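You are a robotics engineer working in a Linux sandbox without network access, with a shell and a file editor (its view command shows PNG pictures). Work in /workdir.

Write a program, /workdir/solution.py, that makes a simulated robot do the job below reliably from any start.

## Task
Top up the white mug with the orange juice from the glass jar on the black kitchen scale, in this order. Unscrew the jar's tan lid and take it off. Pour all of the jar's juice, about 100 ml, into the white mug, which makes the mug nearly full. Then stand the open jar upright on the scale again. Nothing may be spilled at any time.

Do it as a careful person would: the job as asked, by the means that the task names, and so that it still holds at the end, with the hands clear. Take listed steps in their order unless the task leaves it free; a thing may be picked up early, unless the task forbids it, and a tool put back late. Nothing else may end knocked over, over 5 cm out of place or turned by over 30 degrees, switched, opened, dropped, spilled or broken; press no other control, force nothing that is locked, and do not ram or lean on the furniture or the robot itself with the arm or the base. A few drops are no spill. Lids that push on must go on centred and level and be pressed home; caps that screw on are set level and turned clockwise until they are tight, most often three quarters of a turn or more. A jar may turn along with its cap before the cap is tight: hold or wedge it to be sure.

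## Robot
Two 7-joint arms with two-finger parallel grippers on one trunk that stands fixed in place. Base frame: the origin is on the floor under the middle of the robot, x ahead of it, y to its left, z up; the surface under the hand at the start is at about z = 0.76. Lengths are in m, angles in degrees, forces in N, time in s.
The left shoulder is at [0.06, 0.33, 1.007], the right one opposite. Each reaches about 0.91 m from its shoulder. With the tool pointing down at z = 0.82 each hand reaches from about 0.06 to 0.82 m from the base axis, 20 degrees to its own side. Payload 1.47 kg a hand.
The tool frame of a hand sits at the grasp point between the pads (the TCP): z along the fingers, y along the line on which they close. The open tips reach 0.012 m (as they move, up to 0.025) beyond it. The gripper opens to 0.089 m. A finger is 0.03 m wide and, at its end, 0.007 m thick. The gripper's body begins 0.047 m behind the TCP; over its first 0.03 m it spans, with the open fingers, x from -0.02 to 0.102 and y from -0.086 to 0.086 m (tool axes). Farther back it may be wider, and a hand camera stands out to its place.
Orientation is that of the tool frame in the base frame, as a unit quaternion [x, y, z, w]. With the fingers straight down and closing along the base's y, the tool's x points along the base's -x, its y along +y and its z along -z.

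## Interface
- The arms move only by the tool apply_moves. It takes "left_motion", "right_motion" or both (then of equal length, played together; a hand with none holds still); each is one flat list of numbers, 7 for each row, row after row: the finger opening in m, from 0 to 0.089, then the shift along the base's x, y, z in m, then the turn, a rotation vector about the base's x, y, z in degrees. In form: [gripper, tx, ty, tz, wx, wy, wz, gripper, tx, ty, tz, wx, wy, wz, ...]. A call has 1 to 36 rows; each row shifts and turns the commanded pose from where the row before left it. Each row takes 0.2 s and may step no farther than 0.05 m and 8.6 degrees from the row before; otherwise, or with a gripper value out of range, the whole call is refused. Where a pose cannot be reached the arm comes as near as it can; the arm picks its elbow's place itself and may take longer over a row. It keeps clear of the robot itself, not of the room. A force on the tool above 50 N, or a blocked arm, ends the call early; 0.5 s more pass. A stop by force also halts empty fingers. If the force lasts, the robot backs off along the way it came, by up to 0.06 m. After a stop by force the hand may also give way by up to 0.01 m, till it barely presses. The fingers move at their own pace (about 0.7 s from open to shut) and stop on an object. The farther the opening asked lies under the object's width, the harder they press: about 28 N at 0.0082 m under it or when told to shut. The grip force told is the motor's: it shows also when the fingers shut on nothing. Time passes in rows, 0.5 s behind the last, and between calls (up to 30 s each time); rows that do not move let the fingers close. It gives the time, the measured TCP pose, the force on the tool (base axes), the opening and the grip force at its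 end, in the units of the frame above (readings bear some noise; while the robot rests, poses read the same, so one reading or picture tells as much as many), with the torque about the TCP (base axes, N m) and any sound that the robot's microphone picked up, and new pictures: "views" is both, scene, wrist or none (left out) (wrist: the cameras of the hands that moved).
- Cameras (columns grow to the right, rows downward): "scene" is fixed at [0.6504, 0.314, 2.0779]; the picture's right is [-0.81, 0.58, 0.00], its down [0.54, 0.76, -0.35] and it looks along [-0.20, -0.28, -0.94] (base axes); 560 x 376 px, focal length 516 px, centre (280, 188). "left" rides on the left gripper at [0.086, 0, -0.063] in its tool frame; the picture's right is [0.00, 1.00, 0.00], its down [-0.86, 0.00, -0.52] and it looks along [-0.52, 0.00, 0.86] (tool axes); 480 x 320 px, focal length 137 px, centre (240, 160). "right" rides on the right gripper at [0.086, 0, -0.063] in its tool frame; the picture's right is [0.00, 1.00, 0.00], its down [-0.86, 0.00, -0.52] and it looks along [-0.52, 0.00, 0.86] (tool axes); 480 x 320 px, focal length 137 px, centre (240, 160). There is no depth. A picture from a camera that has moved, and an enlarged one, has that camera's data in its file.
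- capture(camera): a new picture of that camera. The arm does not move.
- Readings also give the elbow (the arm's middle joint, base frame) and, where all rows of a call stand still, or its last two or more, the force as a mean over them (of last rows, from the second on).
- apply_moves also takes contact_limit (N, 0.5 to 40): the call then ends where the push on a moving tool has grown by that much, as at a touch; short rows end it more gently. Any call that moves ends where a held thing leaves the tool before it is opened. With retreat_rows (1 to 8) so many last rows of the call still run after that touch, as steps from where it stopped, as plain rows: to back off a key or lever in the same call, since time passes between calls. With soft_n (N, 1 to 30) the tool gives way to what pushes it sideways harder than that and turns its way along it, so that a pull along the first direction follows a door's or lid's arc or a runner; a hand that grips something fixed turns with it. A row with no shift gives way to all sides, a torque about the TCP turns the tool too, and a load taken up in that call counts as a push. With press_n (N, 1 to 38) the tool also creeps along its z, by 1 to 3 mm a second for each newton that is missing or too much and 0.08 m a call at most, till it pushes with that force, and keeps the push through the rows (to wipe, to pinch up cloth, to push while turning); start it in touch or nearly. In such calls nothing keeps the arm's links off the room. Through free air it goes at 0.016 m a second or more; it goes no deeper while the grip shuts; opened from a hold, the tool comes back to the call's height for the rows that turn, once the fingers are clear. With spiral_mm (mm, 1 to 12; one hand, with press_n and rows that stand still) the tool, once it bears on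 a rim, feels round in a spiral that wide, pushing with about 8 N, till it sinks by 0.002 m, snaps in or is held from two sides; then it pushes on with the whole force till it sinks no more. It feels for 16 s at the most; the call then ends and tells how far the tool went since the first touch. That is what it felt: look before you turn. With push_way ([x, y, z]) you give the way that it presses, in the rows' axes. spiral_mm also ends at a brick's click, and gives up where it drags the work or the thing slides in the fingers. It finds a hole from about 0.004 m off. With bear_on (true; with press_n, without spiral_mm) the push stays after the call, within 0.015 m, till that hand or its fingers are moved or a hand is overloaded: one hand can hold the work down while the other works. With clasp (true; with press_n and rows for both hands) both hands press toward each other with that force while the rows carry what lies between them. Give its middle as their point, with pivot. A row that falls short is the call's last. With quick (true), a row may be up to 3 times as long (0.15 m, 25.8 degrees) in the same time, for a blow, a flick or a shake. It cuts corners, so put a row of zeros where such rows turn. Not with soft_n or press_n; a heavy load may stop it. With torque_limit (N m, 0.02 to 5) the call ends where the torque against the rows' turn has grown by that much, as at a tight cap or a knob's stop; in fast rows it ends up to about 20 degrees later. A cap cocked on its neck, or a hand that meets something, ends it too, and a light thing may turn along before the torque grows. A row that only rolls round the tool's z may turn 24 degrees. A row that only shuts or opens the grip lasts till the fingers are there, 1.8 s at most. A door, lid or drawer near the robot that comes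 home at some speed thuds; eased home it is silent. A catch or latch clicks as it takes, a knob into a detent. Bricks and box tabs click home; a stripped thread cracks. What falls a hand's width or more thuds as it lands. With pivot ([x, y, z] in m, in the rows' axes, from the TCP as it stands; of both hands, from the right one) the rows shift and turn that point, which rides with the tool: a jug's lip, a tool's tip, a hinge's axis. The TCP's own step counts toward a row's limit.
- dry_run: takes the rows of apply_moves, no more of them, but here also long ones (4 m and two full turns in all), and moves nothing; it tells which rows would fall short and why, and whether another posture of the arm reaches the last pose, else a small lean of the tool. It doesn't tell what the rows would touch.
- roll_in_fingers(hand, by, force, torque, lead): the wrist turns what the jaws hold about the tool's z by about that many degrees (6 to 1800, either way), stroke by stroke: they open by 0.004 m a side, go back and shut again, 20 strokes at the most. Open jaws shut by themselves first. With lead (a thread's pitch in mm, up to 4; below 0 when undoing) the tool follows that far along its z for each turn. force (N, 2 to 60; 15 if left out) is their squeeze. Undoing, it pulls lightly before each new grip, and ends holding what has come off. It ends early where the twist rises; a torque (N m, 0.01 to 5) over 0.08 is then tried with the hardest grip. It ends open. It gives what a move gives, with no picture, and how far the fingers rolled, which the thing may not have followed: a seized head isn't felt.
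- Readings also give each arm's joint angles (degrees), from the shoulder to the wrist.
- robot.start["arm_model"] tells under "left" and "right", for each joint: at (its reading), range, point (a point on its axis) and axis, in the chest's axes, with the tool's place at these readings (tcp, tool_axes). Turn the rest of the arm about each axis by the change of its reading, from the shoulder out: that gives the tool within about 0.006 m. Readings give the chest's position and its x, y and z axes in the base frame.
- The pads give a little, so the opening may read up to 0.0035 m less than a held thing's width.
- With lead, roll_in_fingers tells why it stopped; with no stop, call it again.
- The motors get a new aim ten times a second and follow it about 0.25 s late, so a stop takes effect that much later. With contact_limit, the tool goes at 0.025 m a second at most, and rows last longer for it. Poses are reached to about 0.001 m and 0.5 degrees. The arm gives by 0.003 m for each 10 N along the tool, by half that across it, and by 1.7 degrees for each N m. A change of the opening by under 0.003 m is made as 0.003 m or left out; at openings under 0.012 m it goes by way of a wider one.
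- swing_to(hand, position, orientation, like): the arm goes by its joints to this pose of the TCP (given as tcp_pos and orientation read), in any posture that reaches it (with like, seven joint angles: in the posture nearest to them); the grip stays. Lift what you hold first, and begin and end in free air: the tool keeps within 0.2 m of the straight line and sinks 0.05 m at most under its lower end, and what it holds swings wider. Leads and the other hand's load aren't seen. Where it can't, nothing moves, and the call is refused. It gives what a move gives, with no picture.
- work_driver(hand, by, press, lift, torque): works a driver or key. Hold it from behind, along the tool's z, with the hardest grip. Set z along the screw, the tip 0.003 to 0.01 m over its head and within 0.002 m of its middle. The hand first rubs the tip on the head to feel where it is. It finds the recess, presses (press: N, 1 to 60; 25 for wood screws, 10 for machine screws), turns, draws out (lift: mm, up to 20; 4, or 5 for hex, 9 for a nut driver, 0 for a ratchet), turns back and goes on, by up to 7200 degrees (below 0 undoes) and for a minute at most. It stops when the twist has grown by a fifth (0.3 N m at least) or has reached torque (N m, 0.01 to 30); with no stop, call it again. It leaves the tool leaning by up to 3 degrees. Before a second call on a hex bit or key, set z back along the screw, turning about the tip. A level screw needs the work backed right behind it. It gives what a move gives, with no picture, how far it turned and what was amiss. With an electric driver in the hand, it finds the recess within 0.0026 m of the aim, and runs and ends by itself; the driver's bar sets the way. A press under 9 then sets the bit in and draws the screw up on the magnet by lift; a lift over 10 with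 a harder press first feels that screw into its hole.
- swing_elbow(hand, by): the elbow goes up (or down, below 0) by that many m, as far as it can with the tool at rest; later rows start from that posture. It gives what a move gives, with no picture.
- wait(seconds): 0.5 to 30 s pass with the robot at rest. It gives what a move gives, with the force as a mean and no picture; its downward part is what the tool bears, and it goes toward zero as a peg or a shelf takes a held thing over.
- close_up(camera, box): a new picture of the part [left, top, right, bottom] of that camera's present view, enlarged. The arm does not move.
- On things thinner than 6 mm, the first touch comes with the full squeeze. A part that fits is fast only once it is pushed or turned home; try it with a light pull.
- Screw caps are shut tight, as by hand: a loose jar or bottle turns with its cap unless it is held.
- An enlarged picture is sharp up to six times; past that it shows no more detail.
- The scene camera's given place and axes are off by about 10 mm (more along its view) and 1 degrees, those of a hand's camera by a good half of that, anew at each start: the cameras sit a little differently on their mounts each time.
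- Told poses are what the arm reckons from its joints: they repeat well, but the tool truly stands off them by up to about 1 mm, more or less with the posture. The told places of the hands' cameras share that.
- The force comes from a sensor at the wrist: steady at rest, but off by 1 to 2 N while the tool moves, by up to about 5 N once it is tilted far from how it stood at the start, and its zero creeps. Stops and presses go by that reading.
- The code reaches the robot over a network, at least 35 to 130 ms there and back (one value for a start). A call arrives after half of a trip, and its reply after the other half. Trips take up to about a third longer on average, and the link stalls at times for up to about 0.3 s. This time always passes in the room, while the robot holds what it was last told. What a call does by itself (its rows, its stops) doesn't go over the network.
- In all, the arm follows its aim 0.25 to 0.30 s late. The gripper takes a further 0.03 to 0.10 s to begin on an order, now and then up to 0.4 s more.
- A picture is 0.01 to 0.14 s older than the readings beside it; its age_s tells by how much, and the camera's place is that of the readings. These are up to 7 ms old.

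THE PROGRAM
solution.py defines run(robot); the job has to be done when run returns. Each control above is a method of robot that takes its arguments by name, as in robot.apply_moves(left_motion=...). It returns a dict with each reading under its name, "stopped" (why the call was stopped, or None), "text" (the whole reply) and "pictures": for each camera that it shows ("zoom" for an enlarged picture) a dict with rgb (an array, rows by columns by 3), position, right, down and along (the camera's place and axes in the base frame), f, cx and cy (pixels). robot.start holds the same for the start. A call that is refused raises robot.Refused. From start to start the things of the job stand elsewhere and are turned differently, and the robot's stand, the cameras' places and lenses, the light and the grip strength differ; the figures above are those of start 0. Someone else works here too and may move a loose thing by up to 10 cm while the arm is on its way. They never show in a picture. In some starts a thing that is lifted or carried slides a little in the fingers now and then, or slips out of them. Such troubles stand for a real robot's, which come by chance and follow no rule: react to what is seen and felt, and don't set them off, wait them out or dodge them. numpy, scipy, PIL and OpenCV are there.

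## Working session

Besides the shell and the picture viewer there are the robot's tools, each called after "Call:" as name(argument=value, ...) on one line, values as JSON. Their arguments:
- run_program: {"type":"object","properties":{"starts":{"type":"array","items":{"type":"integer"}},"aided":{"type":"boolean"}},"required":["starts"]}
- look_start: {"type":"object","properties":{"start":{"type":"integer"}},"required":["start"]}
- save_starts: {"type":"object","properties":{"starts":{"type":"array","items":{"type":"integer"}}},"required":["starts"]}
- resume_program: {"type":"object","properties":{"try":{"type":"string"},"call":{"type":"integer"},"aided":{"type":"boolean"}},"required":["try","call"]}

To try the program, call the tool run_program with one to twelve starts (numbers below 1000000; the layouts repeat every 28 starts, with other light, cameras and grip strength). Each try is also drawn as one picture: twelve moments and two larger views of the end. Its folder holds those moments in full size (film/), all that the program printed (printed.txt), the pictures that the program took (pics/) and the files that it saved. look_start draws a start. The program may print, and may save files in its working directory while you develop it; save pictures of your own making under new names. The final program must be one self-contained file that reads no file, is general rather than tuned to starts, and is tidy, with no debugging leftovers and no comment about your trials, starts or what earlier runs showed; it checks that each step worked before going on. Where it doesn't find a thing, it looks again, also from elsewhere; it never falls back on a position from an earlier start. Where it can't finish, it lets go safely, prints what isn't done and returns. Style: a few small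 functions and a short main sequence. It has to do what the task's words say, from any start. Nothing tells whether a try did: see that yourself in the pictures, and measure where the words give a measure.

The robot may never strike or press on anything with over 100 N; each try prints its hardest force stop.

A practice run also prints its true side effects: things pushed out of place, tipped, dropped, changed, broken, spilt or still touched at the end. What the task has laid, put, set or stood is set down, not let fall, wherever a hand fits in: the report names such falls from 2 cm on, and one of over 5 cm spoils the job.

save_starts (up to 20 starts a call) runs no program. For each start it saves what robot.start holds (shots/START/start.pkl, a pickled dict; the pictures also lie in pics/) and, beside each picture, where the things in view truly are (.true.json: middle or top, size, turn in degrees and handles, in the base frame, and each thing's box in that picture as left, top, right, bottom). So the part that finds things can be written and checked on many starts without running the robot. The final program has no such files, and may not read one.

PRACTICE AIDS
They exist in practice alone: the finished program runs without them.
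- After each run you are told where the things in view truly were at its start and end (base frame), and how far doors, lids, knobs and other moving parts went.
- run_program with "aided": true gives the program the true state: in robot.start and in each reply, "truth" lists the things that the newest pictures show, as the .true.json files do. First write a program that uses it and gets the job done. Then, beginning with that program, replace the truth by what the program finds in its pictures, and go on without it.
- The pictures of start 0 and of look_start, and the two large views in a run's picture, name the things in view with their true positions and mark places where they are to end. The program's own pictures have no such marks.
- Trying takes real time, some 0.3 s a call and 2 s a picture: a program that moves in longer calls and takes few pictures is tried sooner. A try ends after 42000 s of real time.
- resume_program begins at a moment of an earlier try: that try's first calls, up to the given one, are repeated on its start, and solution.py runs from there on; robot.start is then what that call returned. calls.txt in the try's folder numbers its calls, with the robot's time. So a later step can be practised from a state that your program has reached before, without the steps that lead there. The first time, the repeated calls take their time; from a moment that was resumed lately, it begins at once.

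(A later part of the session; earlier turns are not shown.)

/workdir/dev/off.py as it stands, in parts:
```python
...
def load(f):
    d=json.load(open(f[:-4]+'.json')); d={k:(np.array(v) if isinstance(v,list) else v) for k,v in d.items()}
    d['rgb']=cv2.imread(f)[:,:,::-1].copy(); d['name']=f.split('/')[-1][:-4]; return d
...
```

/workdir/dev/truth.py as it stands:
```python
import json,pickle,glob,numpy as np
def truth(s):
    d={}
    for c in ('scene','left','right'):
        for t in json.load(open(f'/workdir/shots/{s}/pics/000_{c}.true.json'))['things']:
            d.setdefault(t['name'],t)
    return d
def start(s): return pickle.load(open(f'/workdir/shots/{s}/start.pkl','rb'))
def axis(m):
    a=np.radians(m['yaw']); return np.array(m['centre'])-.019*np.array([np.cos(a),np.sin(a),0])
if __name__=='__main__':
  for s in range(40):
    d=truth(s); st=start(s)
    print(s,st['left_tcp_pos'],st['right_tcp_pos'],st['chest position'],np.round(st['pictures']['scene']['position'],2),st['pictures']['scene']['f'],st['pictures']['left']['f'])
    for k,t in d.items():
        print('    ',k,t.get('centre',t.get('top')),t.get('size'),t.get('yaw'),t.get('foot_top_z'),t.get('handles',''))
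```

```bash
cd /workdir && cat runs/025_start8/log.txt | cut -c1-230; echo; grep -n -B6 -A8 snap runs/025_start6/log.txt | cut -c1-230
```

```text
3.6 apply l 15 3.6s [0.4197, 0.4202, 1.1198] F [0.1, -0.3, 0.0] T [0.01, 0.02, 0.0] w 0.0888 0.0 [30, -25, -33, 111, -14, 90, -60]  
>> take_jar
>> survey_jar
>> find
  look scene lid
   search lid 0.6220 0.1620 score 0.27
   fit lid (np.complex128(0.6226+0.1656j), array([0.6252, 0.1681, 0.8323]))
<< find (0.6226481481481482+0.16556481481481483j)
6.2 apply l 8 2.6s [0.5991, 0.1997, 0.9805] F [-0.1, 0.2, 0.4] T [-0.03, 0.02, -0.02] w 0.0888 0.2 [42, 4, -36, 119, 38, 42, -73]  
  look left lid
   search lid 0.6306 0.1516 score 0.44
   fit lid (np.complex128(0.6306+0.1524j), array([0.6309, 0.152 , 0.862 ]))
9.1 apply l 11 2.9s [0.5963, 0.1275, 0.9796] F [-0.1, -0.2, 0.2] T [0.03, 0.02, 0.0] w 0.0888 0.0 [58, 12, -31, 110, -29, 49, 81]  
  look left lid
   search lid 0.6246 0.1544 score 0.44
   fit lid (np.complex128(0.6243+0.1529j), array([0.6242, 0.153 , 0.862 ]))
<< survey_jar (0.6270457142857143+0.14912761904761906j)
>> bare_spot
<< bare_spot (0.5770457142857143+0.34412761904761907j)
12.4 apply l 12 3.3s [0.4198, 0.4209, 1.1195] F [0.1, 0.2, -0.1] T [-0.02, 0.01, 0.0] w 0.0888 0.0 [60, -39, -49, 110, -28, 97, -46]  
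  look scene lid
   search lid 0.6210 0.1631 score 0.27
   fit lid (np.complex128(0.6225+0.1657j), array([0.6246, 0.1679, 0.8382]))
>> find
  look scene mug
   search mug 0.5140 -0.2460 score 0.69
   fit mug (np.complex128(0.513-0.2448j), array([ 0.5134, -0.2391,  0.8796]))
<< find (0.5129805825242719-0.24481067961165048j)
>> grasp_yaw
<< grasp_yaw 15.19627660114066
19.4 swing r 0 7.0s [0.5275, 0.1222, 0.9416] F [-0.1, 0.0, -0.3] T [0.02, 0.01, -0.01] w 0.0888 0.0 [50, 21, 4, 118, -125, 49, 145]  
  look right lid
   search lid 0.6230 0.1511 score 0.42
   fit lid (np.complex128(0.6219+0.1497j), array([0.6264, 0.1509, 0.8623]))
20.7 apply r 3 1.3s [0.6161, 0.1471, 0.8972] F [-0.5, 0.2, -0.1] T [0.01, 0.02, -0.05] w 0.0888 0.1 [46, 38, 1, 98, -130, 43, 147]  
25.1 apply r 19 4.4s [0.6237, 0.1483, 0.8215] F [-0.5, 0.2, -0.2] T [0.01, 0.01, -0.08] w 0.0888 0.1 [46, 48, 2, 94, -136, 48, 153]  
26.8 apply r 1 1.7s [0.6241, 0.1481, 0.8215] F [-0.2, 0.3, 0.0] T [0.1, 0.06, -0.07] w 0.0689 27.5 [46, 48, 2, 94, -136, 48, 153]  
<< take_jar (0.5770457142857143+0.34412761904761907j)
>> bring_in_reach
<< bring_in_reach None
>> take_lid_off
>> unscrew_lid
29.4 apply l 10 2.6s [0.5876, 0.1378, 1.0193] F [0.0, 0.3, 0.1] T [-0.02, 0.01, -0.04] w 0.0888 0.0 [56, 1, -30, 117, -29, 42, 60]  
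  look left lid
   search lid 0.6270 0.1491 score 0.45
   fit lid (np.complex128(0.627+0.1485j), array([0.627 , 0.1485, 0.868 ]))
31.7 apply l 8 2.3s [0.6269, 0.1475, 0.9113] F [0.1, 0.2, 0.4] T [-0.03, 0.01, 0.0] w 0.0888 0.0 [38, 29, -25, 90, 13, 64, -12]  
34.1 apply l 9 2.4s [0.6272, 0.1497, 0.8758] F [0.1, -0.2, 0.0] T [0.03, 0.01, 0.0] w 0.0888 0.1 [38, 31, -24, 93, 14, 59, -12]  
35.8 apply l 1 1.7s [0.6268, 0.1489, 0.8764] F [-1.9, -1.7, 2.2] T [0.0, 0.01, 0.02] w 0.0699 27.0 [37, 31, -24, 93, 14, 60, -12]  
43.6 apply l 36 7.8s [0.627, 0.1487, 0.8763] F [1.7, -3.5, 0.2] T [-0.04, 0.12, -0.25] w 0.0689 25.4 [47, 34, -37, 92, 23, 61, 54]  
44.6 apply l 1 1.0s [0.6267, 0.1499, 0.8754] F [0.1, 0.0, -0.2] T [-0.01, 0.01, -0.01] w 0.0836 0.0 [47, 34, -38, 92, 23, 61, 55]  
47.0 apply l 9 2.4s [0.6264, 0.1477, 0.8765] F [0.2, -0.2, -0.2] T [0.03, 0.03, 0.0] w 0.0836 0.0 [38, 31, -25, 93, 14, 59, -12]  
48.7 apply l 1 1.7s [0.6265, 0.148, 0.877] F [1.3, 2.3, -0.2] T [0.02, -0.02, -0.01] w 0.0695 27.1 [38, 31, -25, 93, 14, 59, -12]  
56.7 apply l 36 8.0s [0.6264, 0.1465, 0.8769] F [0.9, -1.3, 0.0] T [-0.02, 0.12, -0.19] w 0.0689 26.3 [48, 34, -38, 92, 23, 61, 54]  
57.7 apply l 1 1.0s [0.6265, 0.1475, 0.877] F [0.0, 0.0, -0.1] T [-0.02, 0.0, 0.0] w 0.0836 0.1 [48, 34, -38, 92, 23, 61, 54]  
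60.2 apply l 9 2.5s [0.6278, 0.1491, 0.8757] F [0.1, -0.1, 0.2] T [0.02, 0.01, -0.01] w 0.0836 0.0 [38, 31, -25, 93, 15, 59, -12]  
61.7 apply l 1 1.5s [0.6277, 0.148, 0.8761] F [-1.0, -2.0, -0.1] T [-0.02, 0.03, 0.01] w 0.0693 28.2 [38, 31, -25, 92, 15, 59, -13]  
69.5 apply l 36 7.8s [0.6276, 0.148, 0.8761] F [0.6, 0.0, -0.1] T [-0.01, -0.07, -0.34] w 0.0689 26.9 [47, 35, -38, 92, 24, 62, 54]  
70.5 apply l 1 1.0s [0.6276, 0.1481, 0.8761] F [0.1, 0.3, 0.0] T [-0.05, 0.02, 0.0] w 0.0836 0.1 [47, 35, -38, 92, 24, 62, 54]  
72.9 apply l 9 2.4s [0.6261, 0.1484, 0.8754] F [0.2, 0.0, -0.1] T [-0.01, 0.02, 0.0] w 0.0836 0.1 [38, 31, -25, 93, 15, 59, -12]  
74.4 apply l 1 1.5s [0.6271, 0.1479, 0.8761] F [0.8, -0.6, -0.1] T [-0.04, 0.08, 0.0] w 0.0693 28.2 [38, 31, -25, 93, 15, 59, -12]  
82.2 apply l 36 7.8s [0.6273, 0.1476, 0.8761] F [2.8, -0.7, -0.4] T [0.05, 0.17, -0.41] w 0.0689 26.7 [48, 35, -38, 92, 23, 62, 54]  
83.2 apply l 1 1.0s [0.6272, 0.1487, 0.876] F [0.0, 0.0, -0.1] T [-0.01, -0.01, -0.01] w 0.0836 0.0 [48, 35, -38, 92, 24, 62, 54]  
85.5 apply l 9 2.3s [0.6267, 0.1479, 0.8755] F [0.3, 0.2, -0.4] T [-0.03, 0.05, 0.0] w 0.0836 0.0 [37, 31, -24, 93, 14, 59, -11]  
87.5 apply l 1 2.0s [0.6269, 0.1481, 0.8758] F [-0.9, -1.9, -0.1] T [-0.04, 0.04, 0.0] w 0.0693 28.2 [37, 31, -24, 93, 14, 59, -11]  
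95.2 apply l 36 7.7s [0.6269, 0.1478, 0.8757] F [0.0, -0.8, 1.3] T [-0.02, 0.16, -0.34] w 0.0689 27.7 [48, 35, -38, 92, 23, 62, 54]  
101.6 apply l 29 6.4s [0.627, 0.1488, 0.9049] F [0.1, 0.2, -0.5] T [-0.03, 0.0, -0.01] w 0.0689 28.1 [48, 33, -39, 90, 22, 65, 56] pop 
<< unscrew_lid True
104.9 apply l 13 3.3s [0.5764, 0.3442, 0.8117] F [-0.2, 0.4, -0.2] T [-0.04, -0.02, 0.0] w 0.0 22.3 [30, 25, -34, 116, 20, 44, -16]  stopped in row 13 (left hand): the held thing left the tool; the commanded pose is now the measur
106.3 apply l 1 1.4s [0.5765, 0.344, 0.8116] F [0.0, 0.2, 0.0] T [-0.04, -0.01, -0.01] w 0.0888 0.1 [30, 25, -34, 116, 20, 44, -16]  
107.8 apply l 4 1.5s [0.5763, 0.3442, 0.9803] F [0.2, 0.1, -0.3] T [-0.01, 0.02, -0.01] w 0.0888 0.1 [33, 10, -38, 104, 7, 67, -7]  
109.9 apply l 7 2.1s [0.42, 0.42, 1.1207] F [0.2, 0.1, 0.0] T [-0.01, 0.03, -0.01] w 0.0888 0.2 [36, -27, -37, 111, -16, 91, -58]  
   fit jar (np.complex128(-0.0027+0.001j), array([-0.0007,  0.001 ,  0.8488]))
>> shows_juice
<< shows_juice True
<< take_lid_off None
>> pour
>> bring_to_mug
>> find
  look scene mug
   search mug 0.5140 -0.2460 score 0.69
   fit mug (np.complex128(0.513-0.2448j), array([ 0.5134, -0.2391,  0.8796]))
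<< find (0.5129805825242719-0.24481067961165048j)
111.8 apply r 4 1.9s [0.6238, 0.1486, 0.8518] F [-0.1, 0.5, -3.9] T [0.01, -0.03, -0.11] w 0.068 26.7 [45, 44, 2, 96, -134, 46, 150]  
>> jar_slide
   fit jar (np.complex128(0.0002-0.0002j), array([ 0.0002, -0.0002,  0.852 ]))
<< jar_slide [ 0.0002 -0.0002  0.    ]
113.3 apply r 3 1.5s [0.6241, 0.1478, 0.937] F [-0.1, 0.6, -3.5] T [-0.01, 0.04, -0.12] w 0.068 27.1 [44, 34, 3, 97, -128, 40, 141]  
>> pouring_style
<< pouring_style (-25, 0.15, 45)
118.6 apply r 23 5.3s [0.4083, -0.31, 0.9508] F [-0.3, 0.6, -3.8] T [-0.06, -0.07, -0.09] w 0.068 26.3 [18, -48, -9, 174, -93, 31, 81]  
  look right mug
   search mug 0.5110 -0.2448 score 0.64
   fit mug (np.complex128(0.5106-0.245j), array([ 0.5083, -0.2456,  0.8597]))
>> jar_slide
   fit jar (np.complex128(-0+0.0003j), array([-0.0002,  0.0003,  0.8523]))
<< jar_slide [-0.0002  0.0003  0.0003]
<< bring_to_mug 
120.4 apply r 5 1.8s [0.4665, -0.2745, 0.9215] F [0.0, 0.7, -3.9] T [-0.07, -0.04, -0.11] w 0.068 26.7 [23, -23, -6, 160, -107, 33, 104]  
124.0 apply r 11 3.6s [0.4966, -0.2584, 0.9266] F [-0.1, 0.9, -2.5] T [-0.08, -0.04, -0.06] w 0.068 26.7 [32, 12, 2, 121, -53, 82, 7]  
126.5 wait r 0 2.5s [0.4966, -0.2583, 0.9266] F [-0.1, 0.9, -2.6] T [-0.09, -0.03, -0.06] w 0.068 26.5 [32, 12, 2, 121, -53, 82, 7]  
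130.3 apply r 15 3.8s [0.4726, -0.2647, 0.9456] F [-0.1, 1.1, -2.8] T [-0.05, -0.03, -0.19] w 0.068 26.5 [26, -22, -1, 166, -128, 51, 151]  
132.9 apply r 10 2.6s [0.6247, 0.148, 0.9372] F [-0.4, 0.4, -2.1] T [-0.01, 0.06, -0.1] w 0.068 26.3 [38, 35, 10, 98, -129, 43, 139]  
>> shows_juice
<< shows_juice False
<< pour None
>> stand_jar
134.3 apply r 3 1.4s [0.6241, 0.1479, 0.8668] F [-0.3, 0.6, -2.5] T [0.01, 0.01, -0.12] w 0.068 26.5 [39, 42, 10, 97, -135, 48, 146]  
>> set_down
137.6 apply r 17 3.3s [0.6243, 0.1482, 0.8348] F [-0.1, 0.9, -0.5] T [-0.01, 0.05, -0.13] w 0.068 26.1 [39, 46, 10, 96, -137, 50, 148]  stopped in row 14 (right hand): the force on the tool changed by as much as was asked; the com
138.7 apply r 6 1.1s [0.6243, 0.1477, 0.8347] F [-0.3, 0.8, 0.2] T [-0.02, 0.05, -0.15] w 0.068 26.5 [39, 46, 10, 96, -137, 50, 148]  stopped in row 3 (right hand): the force on the tool changed by as much as was asked; the comman
140.5 apply r 1 1.8s [0.6237, 0.1491, 0.8345] F [-0.3, 0.6, -0.5] T [0.01, -0.03, -0.11] w 0.0888 0.2 [39, 47, 10, 95, -136, 50, 148]  
<< set_down None
<< stand_jar None
143.2 apply r 11 2.7s [0.5277, 0.1222, 1.0001] F [-0.1, 0.7, -1.1] T [0.03, -0.09, -0.13] w 0.0888 0.1 [40, 14, 14, 117, -120, 46, 136]  

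60-46.0 apply l 1 1.8s [0.7248, 0.1464, 0.8795] F [-0.7, 1.4, 5.3] T [0.15, -0.01, -0.02] w 0.0692 21.4 [170, -67, -114, 51, -58, 87, 5]  
61-53.8 apply l 36 7.8s [0.7254, 0.1458, 0.878] F [0.7, 5.1, 6.4] T [0.23, 0.04, -0.12] w 0.07 20.4 [171, -65, -120, 52, -52, 84, 75]  
62-55.5 apply l 1 1.7s [0.7255, 0.146, 0.8782] F [-0.2, -0.5, 0.0] T [0.08, -0.04, 0.01] w 0.0836 0.0 [171, -65, -120, 52, -52, 84, 76]  
63-57.9 apply l 9 2.4s [0.7229, 0.1397, 0.8711] F [2.7, -1.3, -0.2] T [0.04, -0.07, 0.2] w 0.084 0.7 [170, -68, -113, 51, -60, 87, 6]  
64-59.9 apply l 1 2.0s [0.7247, 0.1434, 0.8737] F [1.7, 4.5, 3.8] T [0.22, -0.11, -0.06] w 0.0696 21.0 [170, -68, -113, 51, -60, 87, 6] pop 
65-67.7 apply l 36 7.8s [0.7246, 0.1454, 0.874] F [1.8, 5.8, 0.1] T [0.19, -0.06, -0.09] w 0.0696 21.3 [170, -66, -118, 52, -54, 85, 76]  
66:69.1 apply l 1 1.4s [0.7246, 0.1454, 0.874] F [-0.2, -0.2, -0.1] T [0.02, -0.02, 0.01] w 0.0836 0.0 [170, -66, -118, 52, -54, 85, 76] snap 
67-71.5 apply l 9 2.4s [0.7222, 0.1381, 0.8754] F [2.0, -1.5, -0.5] T [0.07, -0.11, 0.19] w 0.084 1.0 [170, -69, -111, 51, -61, 88, 6]  
68-73.3 apply l 1 1.8s [0.7246, 0.1439, 0.8797] F [5.2, 4.2, 3.4] T [0.22, -0.11, -0.03] w 0.0692 20.7 [170, -69, -111, 50, -61, 89, 6]  
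69-81.1 apply l 36 7.8s [0.7222, 0.1439, 0.8741] F [-1.7, 6.6, 3.3] T [0.1, -0.05, -0.79] w 0.0692 20.9 [170, -66, -116, 53, -56, 86, 76]  
70-83.1 apply l 1 2.0s [0.7222, 0.1453, 0.8741] F [-0.2, -0.4, -0.2] T [0.06, -0.03, 0.02] w 0.084 0.1 [169, -66, -116, 53, -56, 86, 76]  
71-85.5 apply l 9 2.4s [0.7228, 0.1376, 0.8746] F [-0.3, 0.0, -0.3] T [0.0, -0.05, 0.01] w 0.084 0.0 [170, -70, -110, 50, -62, 89, 8]  
72-87.3 apply l 1 1.8s [0.7244, 0.1399, 0.8748] F [0.8, 3.0, 2.5] T [0.27, -0.01, 0.05] w 0.0687 20.9 [170, -70, -110, 49, -62, 89, 8]  
73-94.9 apply l 35 7.6s [0.7241, 0.1455, 0.8748] F [-0.9, 7.0, 1.8] T [0.11, -0.09, -0.47] w 0.07 20.4 [170, -67, -115, 52, -57, 86, 76]  
74-96.8 apply l 1 1.9s [0.7242, 0.1464, 0.8745] F [-0.2, -0.9, 0.4] T [0.14, -0.04, 0.02] w 0.0836 0.1 [169, -67, -115, 52, -57, 86, 76]  
```

```bash
cd /workdir && python - <<'E'
import pickle,numpy as np
np.set_printoptions(linewidth=200,precision=3,suppress=True)
for n in range(60):
    s=pickle.load(open(f'shots/{n}/start.pkl','rb'))
    print(n,np.round(s['left_joint angles']).astype(int),np.array(s['left_tcp_pos']),np.array(s['left_elbow']),'|',np.round(s['right_joint angles']).astype(int),np.array(s['right_tcp_pos']))
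s=pickle.load(open(f'shots/0/start.pkl','rb'))
print([j['range'] for j in s['arm_model']['left']['joints']] if 'joints' in s['arm_model']['left'] else s['arm_model']['left'])
E
grep -n "" runs/025_start26/calls.txt | sed -n 26,32p | cut -c1-400; cat dev/kin.py; cat dev/k2.py
```

```text
0 [  68  -38  -26  112  -16  102 -136] [0.328 0.213 1.165] [0.027 0.471 1.267] | [  41  -12   -3  100   -1   92 -142] [ 0.383 -0.083  1.147]
1 [  79  -42  -30  109  -21  108 -130] [0.323 0.222 1.181] [0.056 0.495 1.255] | [  37   -5    5  103    1   83 -138] [ 0.392 -0.025  1.091]
2 [  67  -36  -36  118  -21   93 -145] [0.388 0.253 1.111] [0.035 0.471 1.268] | [  40  -11   -2   94    0   97 -143] [ 0.382 -0.087  1.176]
3 [-87 -23  57  98  19  95 150] [0.468 0.427 1.144] [0.099 0.241 1.289] | [  44  -12    5   96    1   96 -132] [ 0.319 -0.029  1.171]
4 [  70  -28  -28  114  -13   91 -136] [0.362 0.149 1.123] [0.051 0.427 1.288] | [  58  -23  -19  110   -7   91 -140] [ 0.366 -0.14   1.135]
5 [  73  -34  -29  109  -16  102 -135] [0.342 0.191 1.171] [0.047 0.458 1.275] | [  43  -15   -6  104   -2   90 -142] [ 0.38  -0.098  1.136]
6 [  59  -23  -20  105   -8   96 -140] [0.363 0.148 1.162] [0.04  0.397 1.296] | [  60  -19  -21   99   -7  100 -141] [ 0.367 -0.136  1.185]
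7 [  58  -21  -19  106   -7   94 -141] [0.369 0.133 1.151] [0.044 0.388 1.299] | [  65  -22  -25   99   -9  101 -139] [ 0.362 -0.149  1.191]
8 [  68  -32  -26  112  -14   98 -137] [0.346 0.182 1.153] [0.037 0.445 1.281] | [  44  -13   -6  101   -1   92 -142] [ 0.382 -0.087  1.147]
9 [  63  -22  -23  106   -9   95 -139] [0.366 0.141 1.158] [0.047 0.399 1.296] | [  58  -21  -19  104   -7   95 -141] [ 0.367 -0.136  1.161]
10 [  61  -25  -22  104   -9  100 -141] [0.356 0.163 1.179] [0.038 0.408 1.294] | [  61  -23  -22  106   -8   95 -140] [ 0.364 -0.144  1.157]
11 [  65  -46  -23  117  -17  106 -137] [0.301 0.251 1.164] [0.004 0.498 1.246] | [  36   -4    4   86    0   99 -140] [ 0.388 -0.049  1.184]
12 [  63  -36  -24  114  -14   99 -139] [0.333 0.205 1.155] [0.019 0.457 1.273] | [  58  -21  -20  108   -7   92 -140] [ 0.37  -0.129  1.14 ]
13 [  51  -44  -28  126  -19   94 -152] [0.347 0.306 1.102] [-0.028  0.477  1.25 ] | [  47   -6    5   88    0   98 -128] [0.32  0.012 1.178]
14 [  51  -33  -27  117  -14   92 -153] [0.381 0.263 1.121] [0.004 0.437 1.279] | [  35   -7    4   87    0  100 -142] [ 0.385 -0.071  1.194]
15 [  52  -30  -17  118   -8   91 -143] [0.349 0.177 1.12 ] [0.01  0.419 1.286] | [  49  -16  -11  110   -3   86 -141] [ 0.379 -0.098  1.109]
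16 [  51  -27  -16  121   -7   85 -142] [0.359 0.156 1.089] [0.017 0.407 1.291] | [  54  -17  -16  104   -5   93 -141] [ 0.375 -0.114  1.15 ]
17 [  51  -26  -31  114  -13   89 -157] [0.42  0.268 1.111] [0.026 0.415 1.29 ] | [  36  -11    2  101    0   89 -142] [ 0.386 -0.07   1.131]
18 [  54  -25  -28  117  -11   86 -151] [0.408 0.219 1.095] [0.03  0.411 1.292] | [  61  -22  -21  104   -8   97 -140] [ 0.365 -0.142  1.167]
19 [  77  -40  -41  116  -25   95 -139] [0.391 0.246 1.111] [0.059 0.491 1.258] | [  40  -10   -2   92    0   98 -143] [ 0.382 -0.088  1.184]
20 [  68  -41  -24  110  -17  108 -136] [0.312 0.238 1.19 ] [0.021 0.482 1.26 ] | [  49  -16  -11  110   -3   85 -141] [ 0.38  -0.097  1.105]
21 [  85  -42  -44  114  -28   97 -135] [0.396 0.24  1.114] [0.082 0.501 1.249] | [  44  -12    5   96    1   96 -132] [ 0.319 -0.029  1.171]
22 [  56  -25  -19  114   -8   90 -141] [0.362 0.151 1.125] [0.029 0.405 1.293] | [  48  -13  -10   95   -2   97 -142] [ 0.378 -0.101  1.178]
23 [  54  -25  -18  108   -7   96 -142] [0.356 0.163 1.16 ] [0.026 0.404 1.293] | [  66  -26  -25  105  -11   99 -138] [ 0.356 -0.162  1.174]
24 [  52  -28  -17  113   -8   94 -143] [0.349 0.176 1.143] [0.013 0.414 1.289] | [  40  -12   -2  100   -1   92 -142] [ 0.383 -0.083  1.144]
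25 [  68  -37  -26  116  -16   98 -136] [0.336 0.202 1.145] [0.028 0.467 1.27 ] | [  57  -17  -18   97   -5   99 -141] [ 0.371 -0.123  1.184]
26 [  49  -21  -12  117   -4   84 -142] [0.37  0.128 1.094] [0.03  0.382 1.299] | [  62  -29  -24  121  -11   87 -139] [ 0.357 -0.161  1.095]
27 [  50  -31  -16  117   -8   93 -144] [0.343 0.189 1.134] [0.001 0.422 1.284] | [  47  -12   -9   92   -2  100 -142] [ 0.378 -0.102  1.193]
28 [  68  -39  -26  113  -16  103 -136] [0.325 0.219 1.165] [0.024 0.475 1.265] | [  44  -14   -5  105   -2   89 -142] [ 0.381 -0.088  1.128]
29 [  63  -39  -35  124  -21   90 -146] [0.379 0.267 1.088] [0.017 0.479 1.261] | [  37   -2    4   82    0  100 -139] [ 0.39  -0.039  1.193]
30 [  75  -32  -31  114  -16   93 -133] [0.356 0.163 1.128] [0.057 0.449 1.28 ] | [  36  -10    2   93    0   96 -142] [ 0.384 -0.077  1.173]
31 [  68  -39  -36  115  -22   98 -144] [0.377 0.27  1.133] [0.031 0.482 1.261] | [  43  -14    5  102    1   93 -132] [ 0.318 -0.034  1.151]
32 [  63  -33  -23  107  -13  104 -140] [0.333 0.206 1.187] [0.024 0.445 1.279] | [  55  -19  -16  109   -5   89 -141] [ 0.373 -0.118  1.125]
33 [  67  -38  -26  114  -16  101 -136] [0.331 0.21  1.157] [0.027 0.469 1.268] | [  48  -14  -10   99   -2   96 -142] [ 0.377 -0.104  1.166]
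34 [  54  -25  -17  105   -7   99 -143] [0.353 0.169 1.177] [0.026 0.403 1.294] | [  62  -27  -22  111  -10   95 -140] [ 0.355 -0.163  1.147]
35 [  62  -26  -23  108  -10   96 -140] [0.358 0.158 1.158] [0.039 0.413 1.292] | [  57  -28  -20  118   -9   89 -141] [ 0.357 -0.161  1.112]
36 [  69  -33  -26  106  -14  104 -137] [0.338 0.198 1.187] [0.038 0.45  1.278] | [  45  -14   -6  112   -2   82 -141] [ 0.383 -0.084  1.087]
37 [  86  -30  -46  103  -22   99 -139] [0.414 0.206 1.153] [0.09  0.448 1.279] | [  83  -30  -47  114  -21   87 -139] [ 0.42  -0.193  1.087]
38 [  73  -36  -44  116  -24   91 -146] [0.417 0.271 1.098] [0.053 0.478 1.265] | [  62  -26  -23  116  -10   88 -139] [ 0.363 -0.147  1.109]
39 [-54 -41  30 125  20  92 150] [0.363 0.371 1.094] [-0.01   0.185  1.257] | [  36   -9    4  106    1   84 -140] [ 0.388 -0.052  1.098]
40 [  63  -34  -23  110  -13  101 -139] [0.336 0.201 1.171] [0.023 0.448 1.278] | [  56  -18  -17  106   -5   92 -141] [ 0.374 -0.115  1.141]
41 [-50 -36  22 120  13  94 149] [0.353 0.41  1.122] [-0.012  0.214  1.272] | [  40    2    7   84    0   94 -134] [0.392 0.012 1.152]
42 [  75  -31  -30  106  -15  100 -135] [0.351 0.173 1.171] [0.056 0.444 1.282] | [  61  -22  -22  106   -8   94 -140] [ 0.368 -0.135  1.15 ]
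43 [  59  -32  -21  108  -11  102 -141] [0.337 0.199 1.181] [0.02  0.435 1.282] | [  35   -9    3   90    0   98 -142] [ 0.384 -0.076  1.184]
44 [  63  -36  -23  110  -14  103 -139] [0.327 0.215 1.176] [0.018 0.458 1.272] | [  58  -21  -19  103   -7   97 -141] [ 0.365 -0.142  1.171]
45 [  49  -36  -26  121  -15   91 -153] [0.372 0.274 1.11 ] [-0.008  0.445  1.273] | [  41  -11   -4   92   -1   99 -143] [ 0.38  -0.094  1.188]
46 [  69  -28  -27  109  -13   96 -137] [0.356 0.164 1.153] [0.046 0.43  1.287] | [  44  -13   -6  103   -1   90 -142] [ 0.383 -0.083  1.134]
47 [  86  -34  -45  107  -24   98 -138] [0.408 0.218 1.142] [0.087 0.467 1.27 ] | [  35   -7    4   89    0   98 -141] [ 0.387 -0.064  1.183]
48 [  56  -44  -31  125  -21   94 -149] [0.356 0.296 1.098] [-0.011  0.486  1.25 ] | [  38  -11   -1   96    0   95 -142] [ 0.383 -0.082  1.165]
49 [  51  -44  -28  124  -19   96 -152] [0.345 0.309 1.116] [-0.027  0.479  1.25 ] | [  35   -6    4   85    0  100 -141] [ 0.387 -0.061  1.195]
50 [  56  -22  -18  104   -7   97 -142] [0.364 0.144 1.169] [0.04  0.39  1.298] | [  49  -15  -10  109   -3   86 -141] [ 0.381 -0.092  1.111]
51 [  46  -27  -12  120   -6   87 -145] [0.355 0.165 1.103] [0.006 0.402 1.291] | [  58  -21  -19  102   -7   98 -141] [ 0.364 -0.144  1.177]
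52 [  65  -40  -36  123  -22   91 -144] [0.378 0.266 1.091] [0.021 0.484 1.259] | [  46  -12   -8   93   -2   99 -143] [ 0.378 -0.102  1.188]
53 [  77  -35  -39  104  -22  104 -142] [0.39  0.251 1.174] [0.063 0.47  1.27 ] | [  56  -20  -18  113   -6   86 -140] [ 0.373 -0.12   1.106]
54 [  50  -28  -15  119   -7   88 -144] [0.354 0.166 1.107] [0.011 0.409 1.29 ] | [  48  -14  -11   95   -3   99 -143] [ 0.375 -0.114  1.188]
55 [  73  -36  -29  111  -17  101 -134] [0.34  0.195 1.161] [0.046 0.465 1.272] | [  48  -14   -9  101   -2   92 -142] [ 0.38  -0.094  1.149]
56 [  67  -43  -24  110  -17  110 -136] [0.3   0.251 1.194] [0.016 0.491 1.253] | [  35   -8    4   93    1   95 -141] [ 0.386 -0.063  1.164]
57 [  67  -48  -23  115  -18  110 -136] [0.289 0.265 1.178] [0.006 0.508 1.239] | [  41  -11   -4   92   -1   99 -143] [ 0.381 -0.091  1.187]
58 [  68  -34  -26  108  -14  102 -137] [0.338 0.198 1.177] [0.035 0.452 1.278] | [  38  -10    1   96    0   93 -141] [ 0.385 -0.069  1.155]
59 [  50  -34  -27  121  -15   91 -153] [0.377 0.269 1.107] [-0.003  0.443  1.275] | [  27    3    9   91    0   86 -144] [ 0.46  -0.047  1.105]
{'at': [67.68, -37.89, -25.7, 112.45, -15.67, 101.97, -136.52], 'range': [[-175.0, 175.0], [-116.0, 118.0], [-175.0, 175.0], [-3.0, 181.0], [-175.0, 175.0], [-95.0, 178.0], [-175.0, 175.0]], 'point': [[0.06, 0.33, 0.0], [0.06, 0.33, 0.0], [-0.0083, 0.4964, 0.2312], [0.0269, 0.4706, 0.2603], [0.2731, 0.2663, 0.4051], [0.2731, 0.2663, 0.4051], [0.3282, 0.2136, 0.3083]], 'axis': [[0.0, 0.0, -1.0], [0.925, 0.3799, 0.0], [0.2333, -0.5681, -0.7892], [0.7035, 0.6589, -0.2663], [-0.7095, 0.6727, -0.21], [0.6884, 0.7253, -0.0024], [-0.0003, 0.0036, 1.0]], 'slides': [False, False, False, False, False, False, False], 'tcp': [0.3283, 0.2131, 0.1585], 'tool_axes': [[-1.0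, 0.0003, -0.0003], [0.0003, 1.0, -0.0036], [0.0003, -0.0036, -1.0]]}
26:26 37.0 s apply_moves
27:27 39.8 s apply_moves
28:28 39.9 s capture
29:29 40.0 s close_up
30:30 41.9 s apply_moves
31:31 42.7 s apply_moves
32:32 43.5 s apply_moves
import numpy as np
from scipy.spatial.transform import Rotation as Rot
from scipy.optimize import least_squares
from truth import start,truth
S0=start(0); CH=np.array(S0['chest position'])
def rod(a,t):
    K=np.array([[0,-a[2],a[1]],[a[2],0,-a[0]],[-a[1],a[0],0]])
    return np.eye(3)+np.sin(t)*K+(1-np.cos(t))*K@K
def fk(h,q,full=False):
    m=S0['arm_model'][h]; R=np.eye(3); t=np.zeros(3); P=[];A=[]
    for i in range(7):
        a=np.array(m['axis'][i]); a/=np.linalg.norm(a); p=np.array(m['point'][i])
        P.append(R@p+t+CH); A.append(R@a)
        Ri=rod(a,np.radians(q[i]-m['at'][i])); t=R@(p-Ri@p)+t; R=R@Ri
    p=R@np.array(m['tcp'])+t+CH; Rt=R@np.array(m['tool_axes']).T
    return (p,Rt,np.array(P),np.array(A)) if full else (p,Rt)
LIM=np.array(S0['arm_model']['left']['range'])
def ik(h,p,R,q0,it=100,rest=None,w=0.0):
    q=np.array(q0,float)
    for k in range(it):
        pp,RR,P,A=fk(h,q,True)
        e=np.r_[p-pp,0.3*Rot.from_matrix(R@RR.T).as_rotvec()]
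        if np.linalg.norm(e)<2e-4 and (rest is None or k>20): break
        J=np.vstack([np.cross(A,pp-P).T,0.3*A.T])
        Ji=J.T@np.linalg.inv(J@J.T+1e-4*np.eye(6))
        dq=Ji@e
        if rest is not None and k<=20: dq+= w*(np.eye(7)-np.linalg.pinv(J)@J)@np.radians(rest-q)
        dq*=min(1,0.25/np.abs(dq).max())
        q=np.clip(q+np.degrees(dq),LIM[:,0],LIM[:,1])
    return q,np.linalg.norm(e)
def side(yaw,pitch):
    y,p=np.radians([yaw,pitch]); z=np.array([np.cos(y)*np.cos(p),np.sin(y)*np.cos(p),-np.sin(p)])
    yy=np.array([np.sin(y),-np.cos(y),0]); return np.c_[np.cross(yy,z),yy,z]
if __name__=='__main__':
    np.set_printoptions(precision=3,suppress=True,linewidth=160)
    rng=np.random.default_rng(0)
    for h,j,yaw in [('right',(.678,.15),25),('right',(.728,.2),30),('right',(.578,.25),10),('right',(.578,.1),10),('left',(.678,.15),0)]:
        print(h,j,yaw); R=side(yaw,6); out=[]
        for k in range(40):
            q0=rng.uniform(LIM[:,0],LIM[:,1])*0.6; q0[3]=100;q0[1]=abs(q0[1])*.5; q0[0]*=.5;q0[2]*=.5
            q,e=ik(h,np.r_[j,.816],R,q0)
            if e<1e-3:
                P=fk(h,q,True)[2]; out.append((P[4][2],q,P[3],P[4]))
        for o in sorted(out,key=lambda o:-o[0])[:8]: print('  ',o[1].round(0),o[2],o[3])
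from kin import *
from lib import side,down,UP,turn
from truth import *
def path(h,q,poses,n=6):
    p,R=fk(h,q); worst=0; marg=999
    for P,Q in poses:
        w=Rot.from_matrix(Q@R.T).as_rotvec()
        for t in np.linspace(0,1,n+1)[1:]:
            q,e=ik(h,p+(P-p)*t,Rot.from_rotvec(w*t).as_matrix()@R,q,40); worst=max(worst,e); marg=min(marg,np.minimum(q-LIM[:,0],LIM[:,1]-q).min())
        p,R=P,Q
    return q,worst,marg
if __name__=='__main__':
  print(LIM)
  for s in (0,4,7,13,18,6,26):
    j=np.array(truth(s)['frosted glass jar']['centre']); q=np.array(start(s)['left_joint angles'])
    q,w,m=path('left',q,[(np.array([.42,.40,1.12]),side(-80,90))],12); o=[]
    for yaw in (-40,30):
        R=side(yaw,59); c=np.r_[j[:2],1.07]; q,w,m=path('left',q,[(c-R@[.086,0,-.063],R)],10); o.append((round(w,4),round(m),q.round().astype(int).tolist()))
    print(s,o)
```

View /workdir/runs/025_start6/film.png

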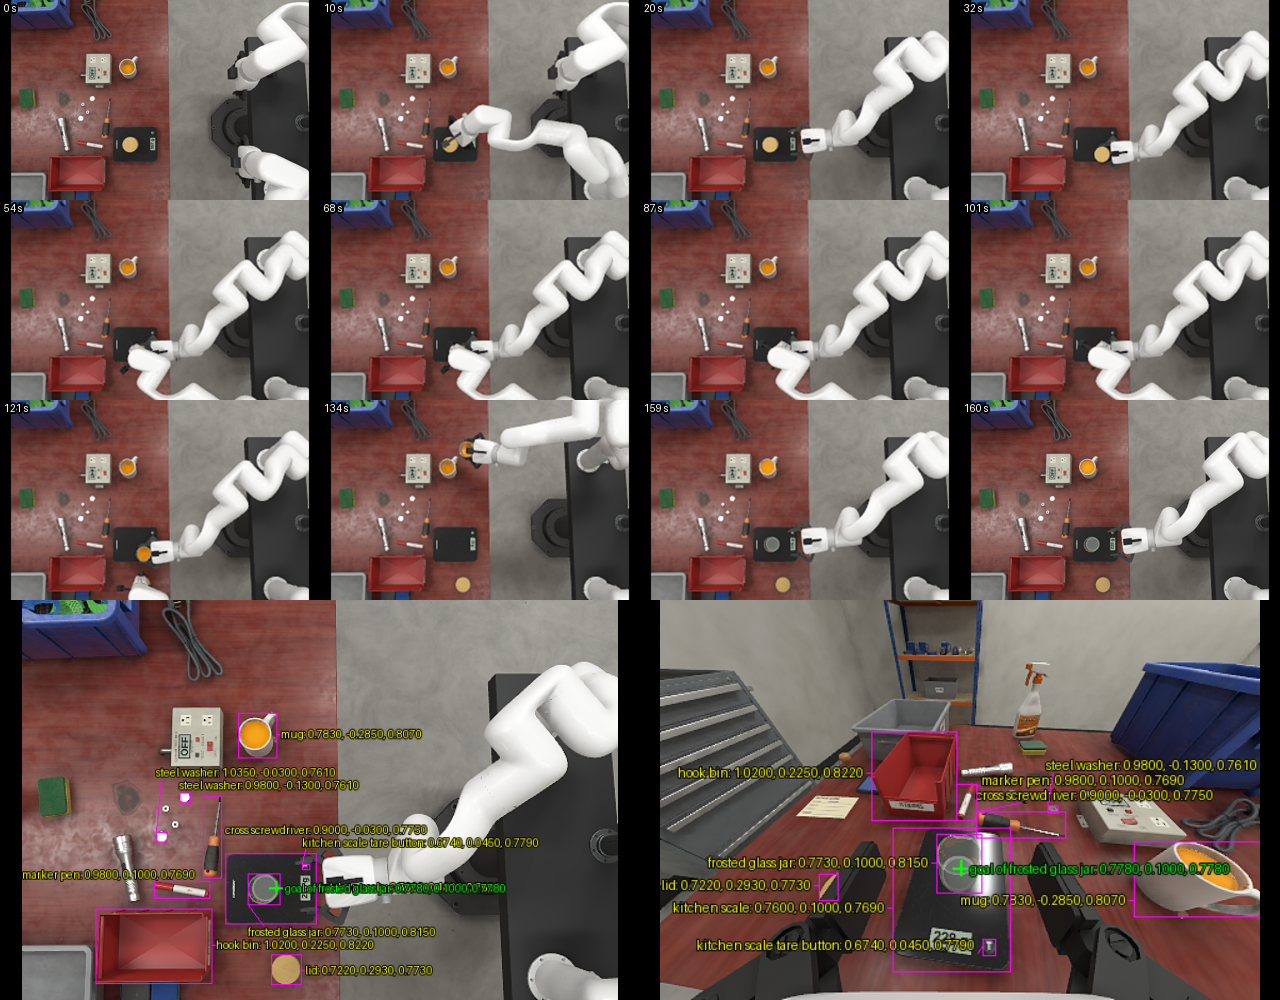

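```bash
cd /workdir && grep -E " (apply|swing) l" runs/025_start6/log.txt | cut -c1-200 | head -14; grep -E " (apply|swing) l" runs/025_start6/log.txt | cut -c1-200 | tail -9; echo; grep -E " (apply|swing) l" runs/024_start26/log.txt | cut -c1-200 | head -14;  echo; grep -E " (apply|swing) l" runs/024_start6/log.txt | cut -c1-200 | head -14
```

```text
3.4 apply l 14 3.4s [0.4208, 0.4209, 1.1207] F [0.1, -0.6, 0.2] T [0.07, 0.0, 0.0] w 0.0888 0.1 [22, -23, -28, 111, -10, 89, -64]  
6.6 apply l 11 3.2s [0.7849, 0.1365, 0.9808] F [-0.2, 0.2, 1.3] T [0.04, 0.01, 0.03] w 0.0888 0.0 [20, 44, -19, 62, 42, 59, -63]  
9.7 apply l 11 3.1s [0.7442, 0.0708, 0.978] F [-0.2, 0.4, 0.2] T [-0.08, 0.01, -0.06] w 0.0888 0.1 [56, 57, -59, 58, 22, 64, 51]  
12.9 apply l 12 3.2s [0.4195, 0.4194, 1.1193] F [-0.5, 0.0, 0.3] T [0.01, -0.07, 0.0] w 0.0888 0.0 [70, -47, -51, 109, -35, 102, -39]  
38.5 apply l 9 3.3s [0.6822, 0.142, 1.0189] F [-0.3, 0.3, 0.2] T [-0.05, -0.02, -0.03] w 0.0888 0.0 [153, -25, -124, 98, -48, 48, 55]  
41.6 apply l 8 3.1s [0.7219, 0.1422, 0.9142] F [-0.5, -0.2, 0.2] T [0.02, -0.06, 0.01] w 0.0888 0.0 [169, -64, -113, 51, -56, 88, 7]  
44.2 apply l 10 2.6s [0.7239, 0.1451, 0.876] F [-0.1, -0.1, 0.1] T [0.01, -0.02, 0.01] w 0.0888 0.1 [170, -67, -114, 51, -57, 87, 5]  
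46.0 apply l 1 1.8s [0.7248, 0.1464, 0.8795] F [-0.7, 1.4, 5.3] T [0.15, -0.01, -0.02] w 0.0692 21.4 [170, -67, -114, 51, -58, 87, 5]  
53.8 apply l 36 7.8s [0.7254, 0.1458, 0.878] F [0.7, 5.1, 6.4] T [0.23, 0.04, -0.12] w 0.07 20.4 [171, -65, -120, 52, -52, 84, 75]  
55.5 apply l 1 1.7s [0.7255, 0.146, 0.8782] F [-0.2, -0.5, 0.0] T [0.08, -0.04, 0.01] w 0.0836 0.0 [171, -65, -120, 52, -52, 84, 76]  
57.9 apply l 9 2.4s [0.7229, 0.1397, 0.8711] F [2.7, -1.3, -0.2] T [0.04, -0.07, 0.2] w 0.084 0.7 [170, -68, -113, 51, -60, 87, 6]  
59.9 apply l 1 2.0s [0.7247, 0.1434, 0.8737] F [1.7, 4.5, 3.8] T [0.22, -0.11, -0.06] w 0.0696 21.0 [170, -68, -113, 51, -60, 87, 6] pop 
67.7 apply l 36 7.8s [0.7246, 0.1454, 0.874] F [1.8, 5.8, 0.1] T [0.19, -0.06, -0.09] w 0.0696 21.3 [170, -66, -118, 52, -54, 85, 76]  
69.1 apply l 1 1.4s [0.7246, 0.1454, 0.874] F [-0.2, -0.2, -0.1] T [0.02, -0.02, 0.01] w 0.0836 0.0 [170, -66, -118, 52, -54, 85, 76] snap 
101.0 apply l 1 1.8s [0.7237, 0.1402, 0.8772] F [1.5, 0.9, 2.1] T [-0.03, -0.13, -0.09] w 0.0696 21.3 [170, -70, -109, 50, -63, 89, 7]  
108.6 apply l 35 7.6s [0.7227, 0.1447, 0.8765] F [-0.8, 4.1, 1.6] T [-0.02, -0.04, -0.41] w 0.0687 19.4 [169, -67, -113, 52, -58, 87, 76]  
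114.8 apply l 28 6.2s [0.7233, 0.1425, 0.904] F [-0.2, -0.3, -0.5] T [0.03, -0.04, 0.01] w 0.0687 19.9 [171, -66, -113, 48, -57, 90, 77] pop 
117.6 apply l 11 2.8s [0.7277, 0.2969, 0.8086] F [-0.3, -0.7, 0.0] T [0.11, -0.05, 0.01] w 0.0687 19.0 [148, -71, -110, 67, -65, 80, 30]  
119.6 apply l 7 2.0s [0.7281, 0.296, 0.7946] F [0.1, -0.6, 0.5] T [0.07, -0.01, 0.02] w 0.0687 19.4 [148, -73, -111, 66, -65, 79, 29]  stopped in row 7 (left hand): the force on the tool changed by as
120.7 apply l 1 1.1s [0.7281, 0.296, 0.7945] F [-0.2, -0.5, -0.1] T [0.07, -0.03, 0.02] w 0.0888 0.1 [148, -73, -111, 66, -65, 79, 29]  
121.5 apply l 1 0.8s [0.7281, 0.2961, 0.7946] F [-0.6, -0.4, 0.1] T [0.05, -0.08, 0.02] w 0.0888 0.0 [148, -73, -111, 66, -65, 79, 29]  
123.1 apply l 5 1.6s [0.7276, 0.2959, 0.9798] F [-0.3, 0.0, 0.0] T [0.01, -0.06, 0.02] w 0.0888 0.1 [158, -62, -106, 45, -58, 99, 22]  
125.5 apply l 9 2.4s [0.4194, 0.4195, 1.1206] F [-0.1, -0.7, 0.2] T [0.11, -0.01, 0.02] w 0.0888 0.1 [86, -61, -49, 107, -47, 114, -27]  

3.6 apply l 15 3.6s [0.4194, 0.4209, 1.1191] F [0.0, -0.1, -0.1] T [0.0, -0.02, 0.0] w 0.0888 0.2 [13, -22, -21, 112, -8, 89, -67]  
8.0 apply l 13 4.4s [0.7556, 0.0676, 1.0214] F [-0.1, -0.1, -0.2] T [-0.01, -0.03, 0.01] w 0.0888 0.1 [24, 34, -8, 72, 21, 46, -33]  
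11.4 apply l 9 3.4s [0.7427, 0.0277, 1.0184] F [-0.2, 0.1, -0.1] T [-0.01, -0.03, 0.0] w 0.0888 0.0 [47, 54, -39, 44, 6, 70, 56]  
15.5 apply l 12 4.1s [0.4208, 0.4203, 1.1205] F [-0.1, 0.0, 0.2] T [-0.01, -0.02, -0.01] w 0.0888 0.0 [53, -34, -46, 110, -24, 94, -50]  
42.8 apply l 11 3.5s [0.6727, 0.0979, 1.0207] F [-0.1, 0.1, -0.1] T [-0.02, -0.01, 0.0] w 0.0888 0.0 [61, 20, -42, 100, 0, 37, 27]  
46.0 apply l 8 3.2s [0.7139, 0.0969, 0.9118] F [-0.2, 0.2, -0.1] T [-0.03, -0.02, -0.01] w 0.0888 0.1 [29, 54, -21, 47, 17, 80, -19]  
48.4 apply l 9 2.4s [0.7147, 0.098, 0.876] F [0.0, 0.2, 0.1] T [-0.04, 0.0, -0.01] w 0.0888 0.1 [29, 55, -20, 51, 17, 76, -20]  
49.9 apply l 1 1.5s [0.7148, 0.0986, 0.8764] F [1.5, 2.0, 0.1] T [0.0, -0.05, -0.02] w 0.0691 27.4 [29, 55, -20, 51, 17, 76, -20]  
57.9 apply l 36 8.0s [0.7144, 0.0985, 0.8763] F [-0.4, 0.0, 1.2] T [0.11, 0.06, -0.29] w 0.0691 27.4 [34, 58, -32, 50, 28, 78, 47]  
58.9 apply l 1 1.0s [0.7147, 0.0981, 0.8756] F [-0.1, 0.1, 0.0] T [-0.02, -0.02, -0.01] w 0.0845 0.1 [34, 58, -32, 50, 28, 78, 48]  
62.0 apply l 9 3.1s [0.7142, 0.0975, 0.8754] F [0.1, 0.2, 0.0] T [-0.03, 0.0, -0.02] w 0.0845 0.0 [29, 55, -20, 51, 17, 76, -20]  
63.5 apply l 1 1.5s [0.7147, 0.0987, 0.8758] F [-1.2, 2.3, 3.1] T [0.11, -0.27, -0.02] w 0.0689 27.8 [29, 55, -20, 51, 17, 76, -20]  
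71.1 apply l 35 7.6s [0.7146, 0.0989, 0.8756] F [1.0, 1.5, 0.0] T [-0.05, -0.11, -0.38] w 0.0691 28.1 [34, 57, -32, 50, 27, 78, 47]  
72.1 apply l 1 1.0s [0.714, 0.0986, 0.8751] F [-0.1, 0.0, 0.1] T [-0.01, -0.02, -0.01] w 0.084 0.0 [34, 57, -32, 52, 27, 77, 48]  

3.6 apply l 15 3.6s [0.4201, 0.4211, 1.1198] F [0.2, -0.2, 0.3] T [0.03, 0.02, 0.01] w 0.0888 0.1 [22, -23, -28, 112, -10, 89, -64]  
7.0 apply l 12 3.4s [0.7781, 0.1294, 1.0208] F [0.2, 0.5, 0.8] T [-0.03, 0.08, -0.02] w 0.0888 0.0 [26, 38, -21, 68, 34, 53, -44]  
9.8 apply l 9 2.8s [0.7438, 0.075, 1.0198] F [-0.4, 0.4, 0.4] T [-0.09, 0.01, -0.06] w 0.0888 0.1 [55, 51, -53, 59, 16, 63, 48]  
13.1 apply l 12 3.3s [0.4189, 0.4195, 1.12] F [0.3, -0.1, 0.6] T [0.02, 0.06, 0.0] w 0.0888 0.0 [64, -42, -50, 109, -31, 99, -43]  
39.8 apply l 10 2.7s [0.6817, 0.1387, 1.0191] F [-0.4, 0.3, 0.1] T [-0.06, -0.02, -0.05] w 0.0888 0.0 [72, 26, -60, 101, 15, 37, 16]  
43.0 apply l 8 3.2s [0.7257, 0.1464, 0.9124] F [-0.4, -0.4, 0.2] T [0.06, -0.05, 0.01] w 0.0888 0.1 [30, 55, -32, 49, 26, 81, -24]  
46.7 apply l 10 3.7s [0.7226, 0.1457, 0.8759] F [-0.1, -0.1, 0.1] T [0.01, -0.02, 0.01] w 0.0888 0.1 [31, 55, -32, 54, 26, 76, -25]  
48.5 apply l 1 1.8s [0.7232, 0.1459, 0.8761] F [-0.5, 0.4, 3.2] T [0.01, 0.01, 0.01] w 0.0692 20.7 [31, 56, -32, 54, 26, 77, -25]  
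56.1 apply l 35 7.6s [0.7228, 0.1452, 0.8756] F [-1.3, -2.5, 0.8] T [0.06, 0.11, -0.19] w 0.07 20.6 [35, 58, -42, 54, 35, 78, 43]  
57.1 apply l 1 1.0s [0.723, 0.1455, 0.8757] F [-0.1, 0.1, 0.2] T [-0.03, -0.01, 0.02] w 0.0836 0.0 [35, 58, -42, 54, 35, 78, 44]  
59.5 apply l 9 2.4s [0.7239, 0.1452, 0.8761] F [-0.3, -0.3, -0.3] T [0.02, -0.04, 0.02] w 0.0836 0.0 [31, 56, -31, 54, 26, 76, -25]  
61.3 apply l 1 1.8s [0.724, 0.1457, 0.8759] F [0.2, -0.3, 0.1] T [0.09, -0.01, 0.01] w 0.0696 20.8 [31, 56, -32, 54, 26, 76, -25]  
69.1 apply l 36 7.8s [0.7238, 0.1456, 0.8756] F [0.3, -0.3, 0.3] T [0.1, 0.02, -0.16] w 0.07 20.9 [35, 58, -42, 54, 35, 78, 44]  
70.1 apply l 1 1.0s [0.7238, 0.1456, 0.8756] F [-0.1, -0.5, 0.2] T [0.07, -0.01, 0.01] w 0.0836 0.1 [35, 58, -42, 54, 35, 78, 44]  
```

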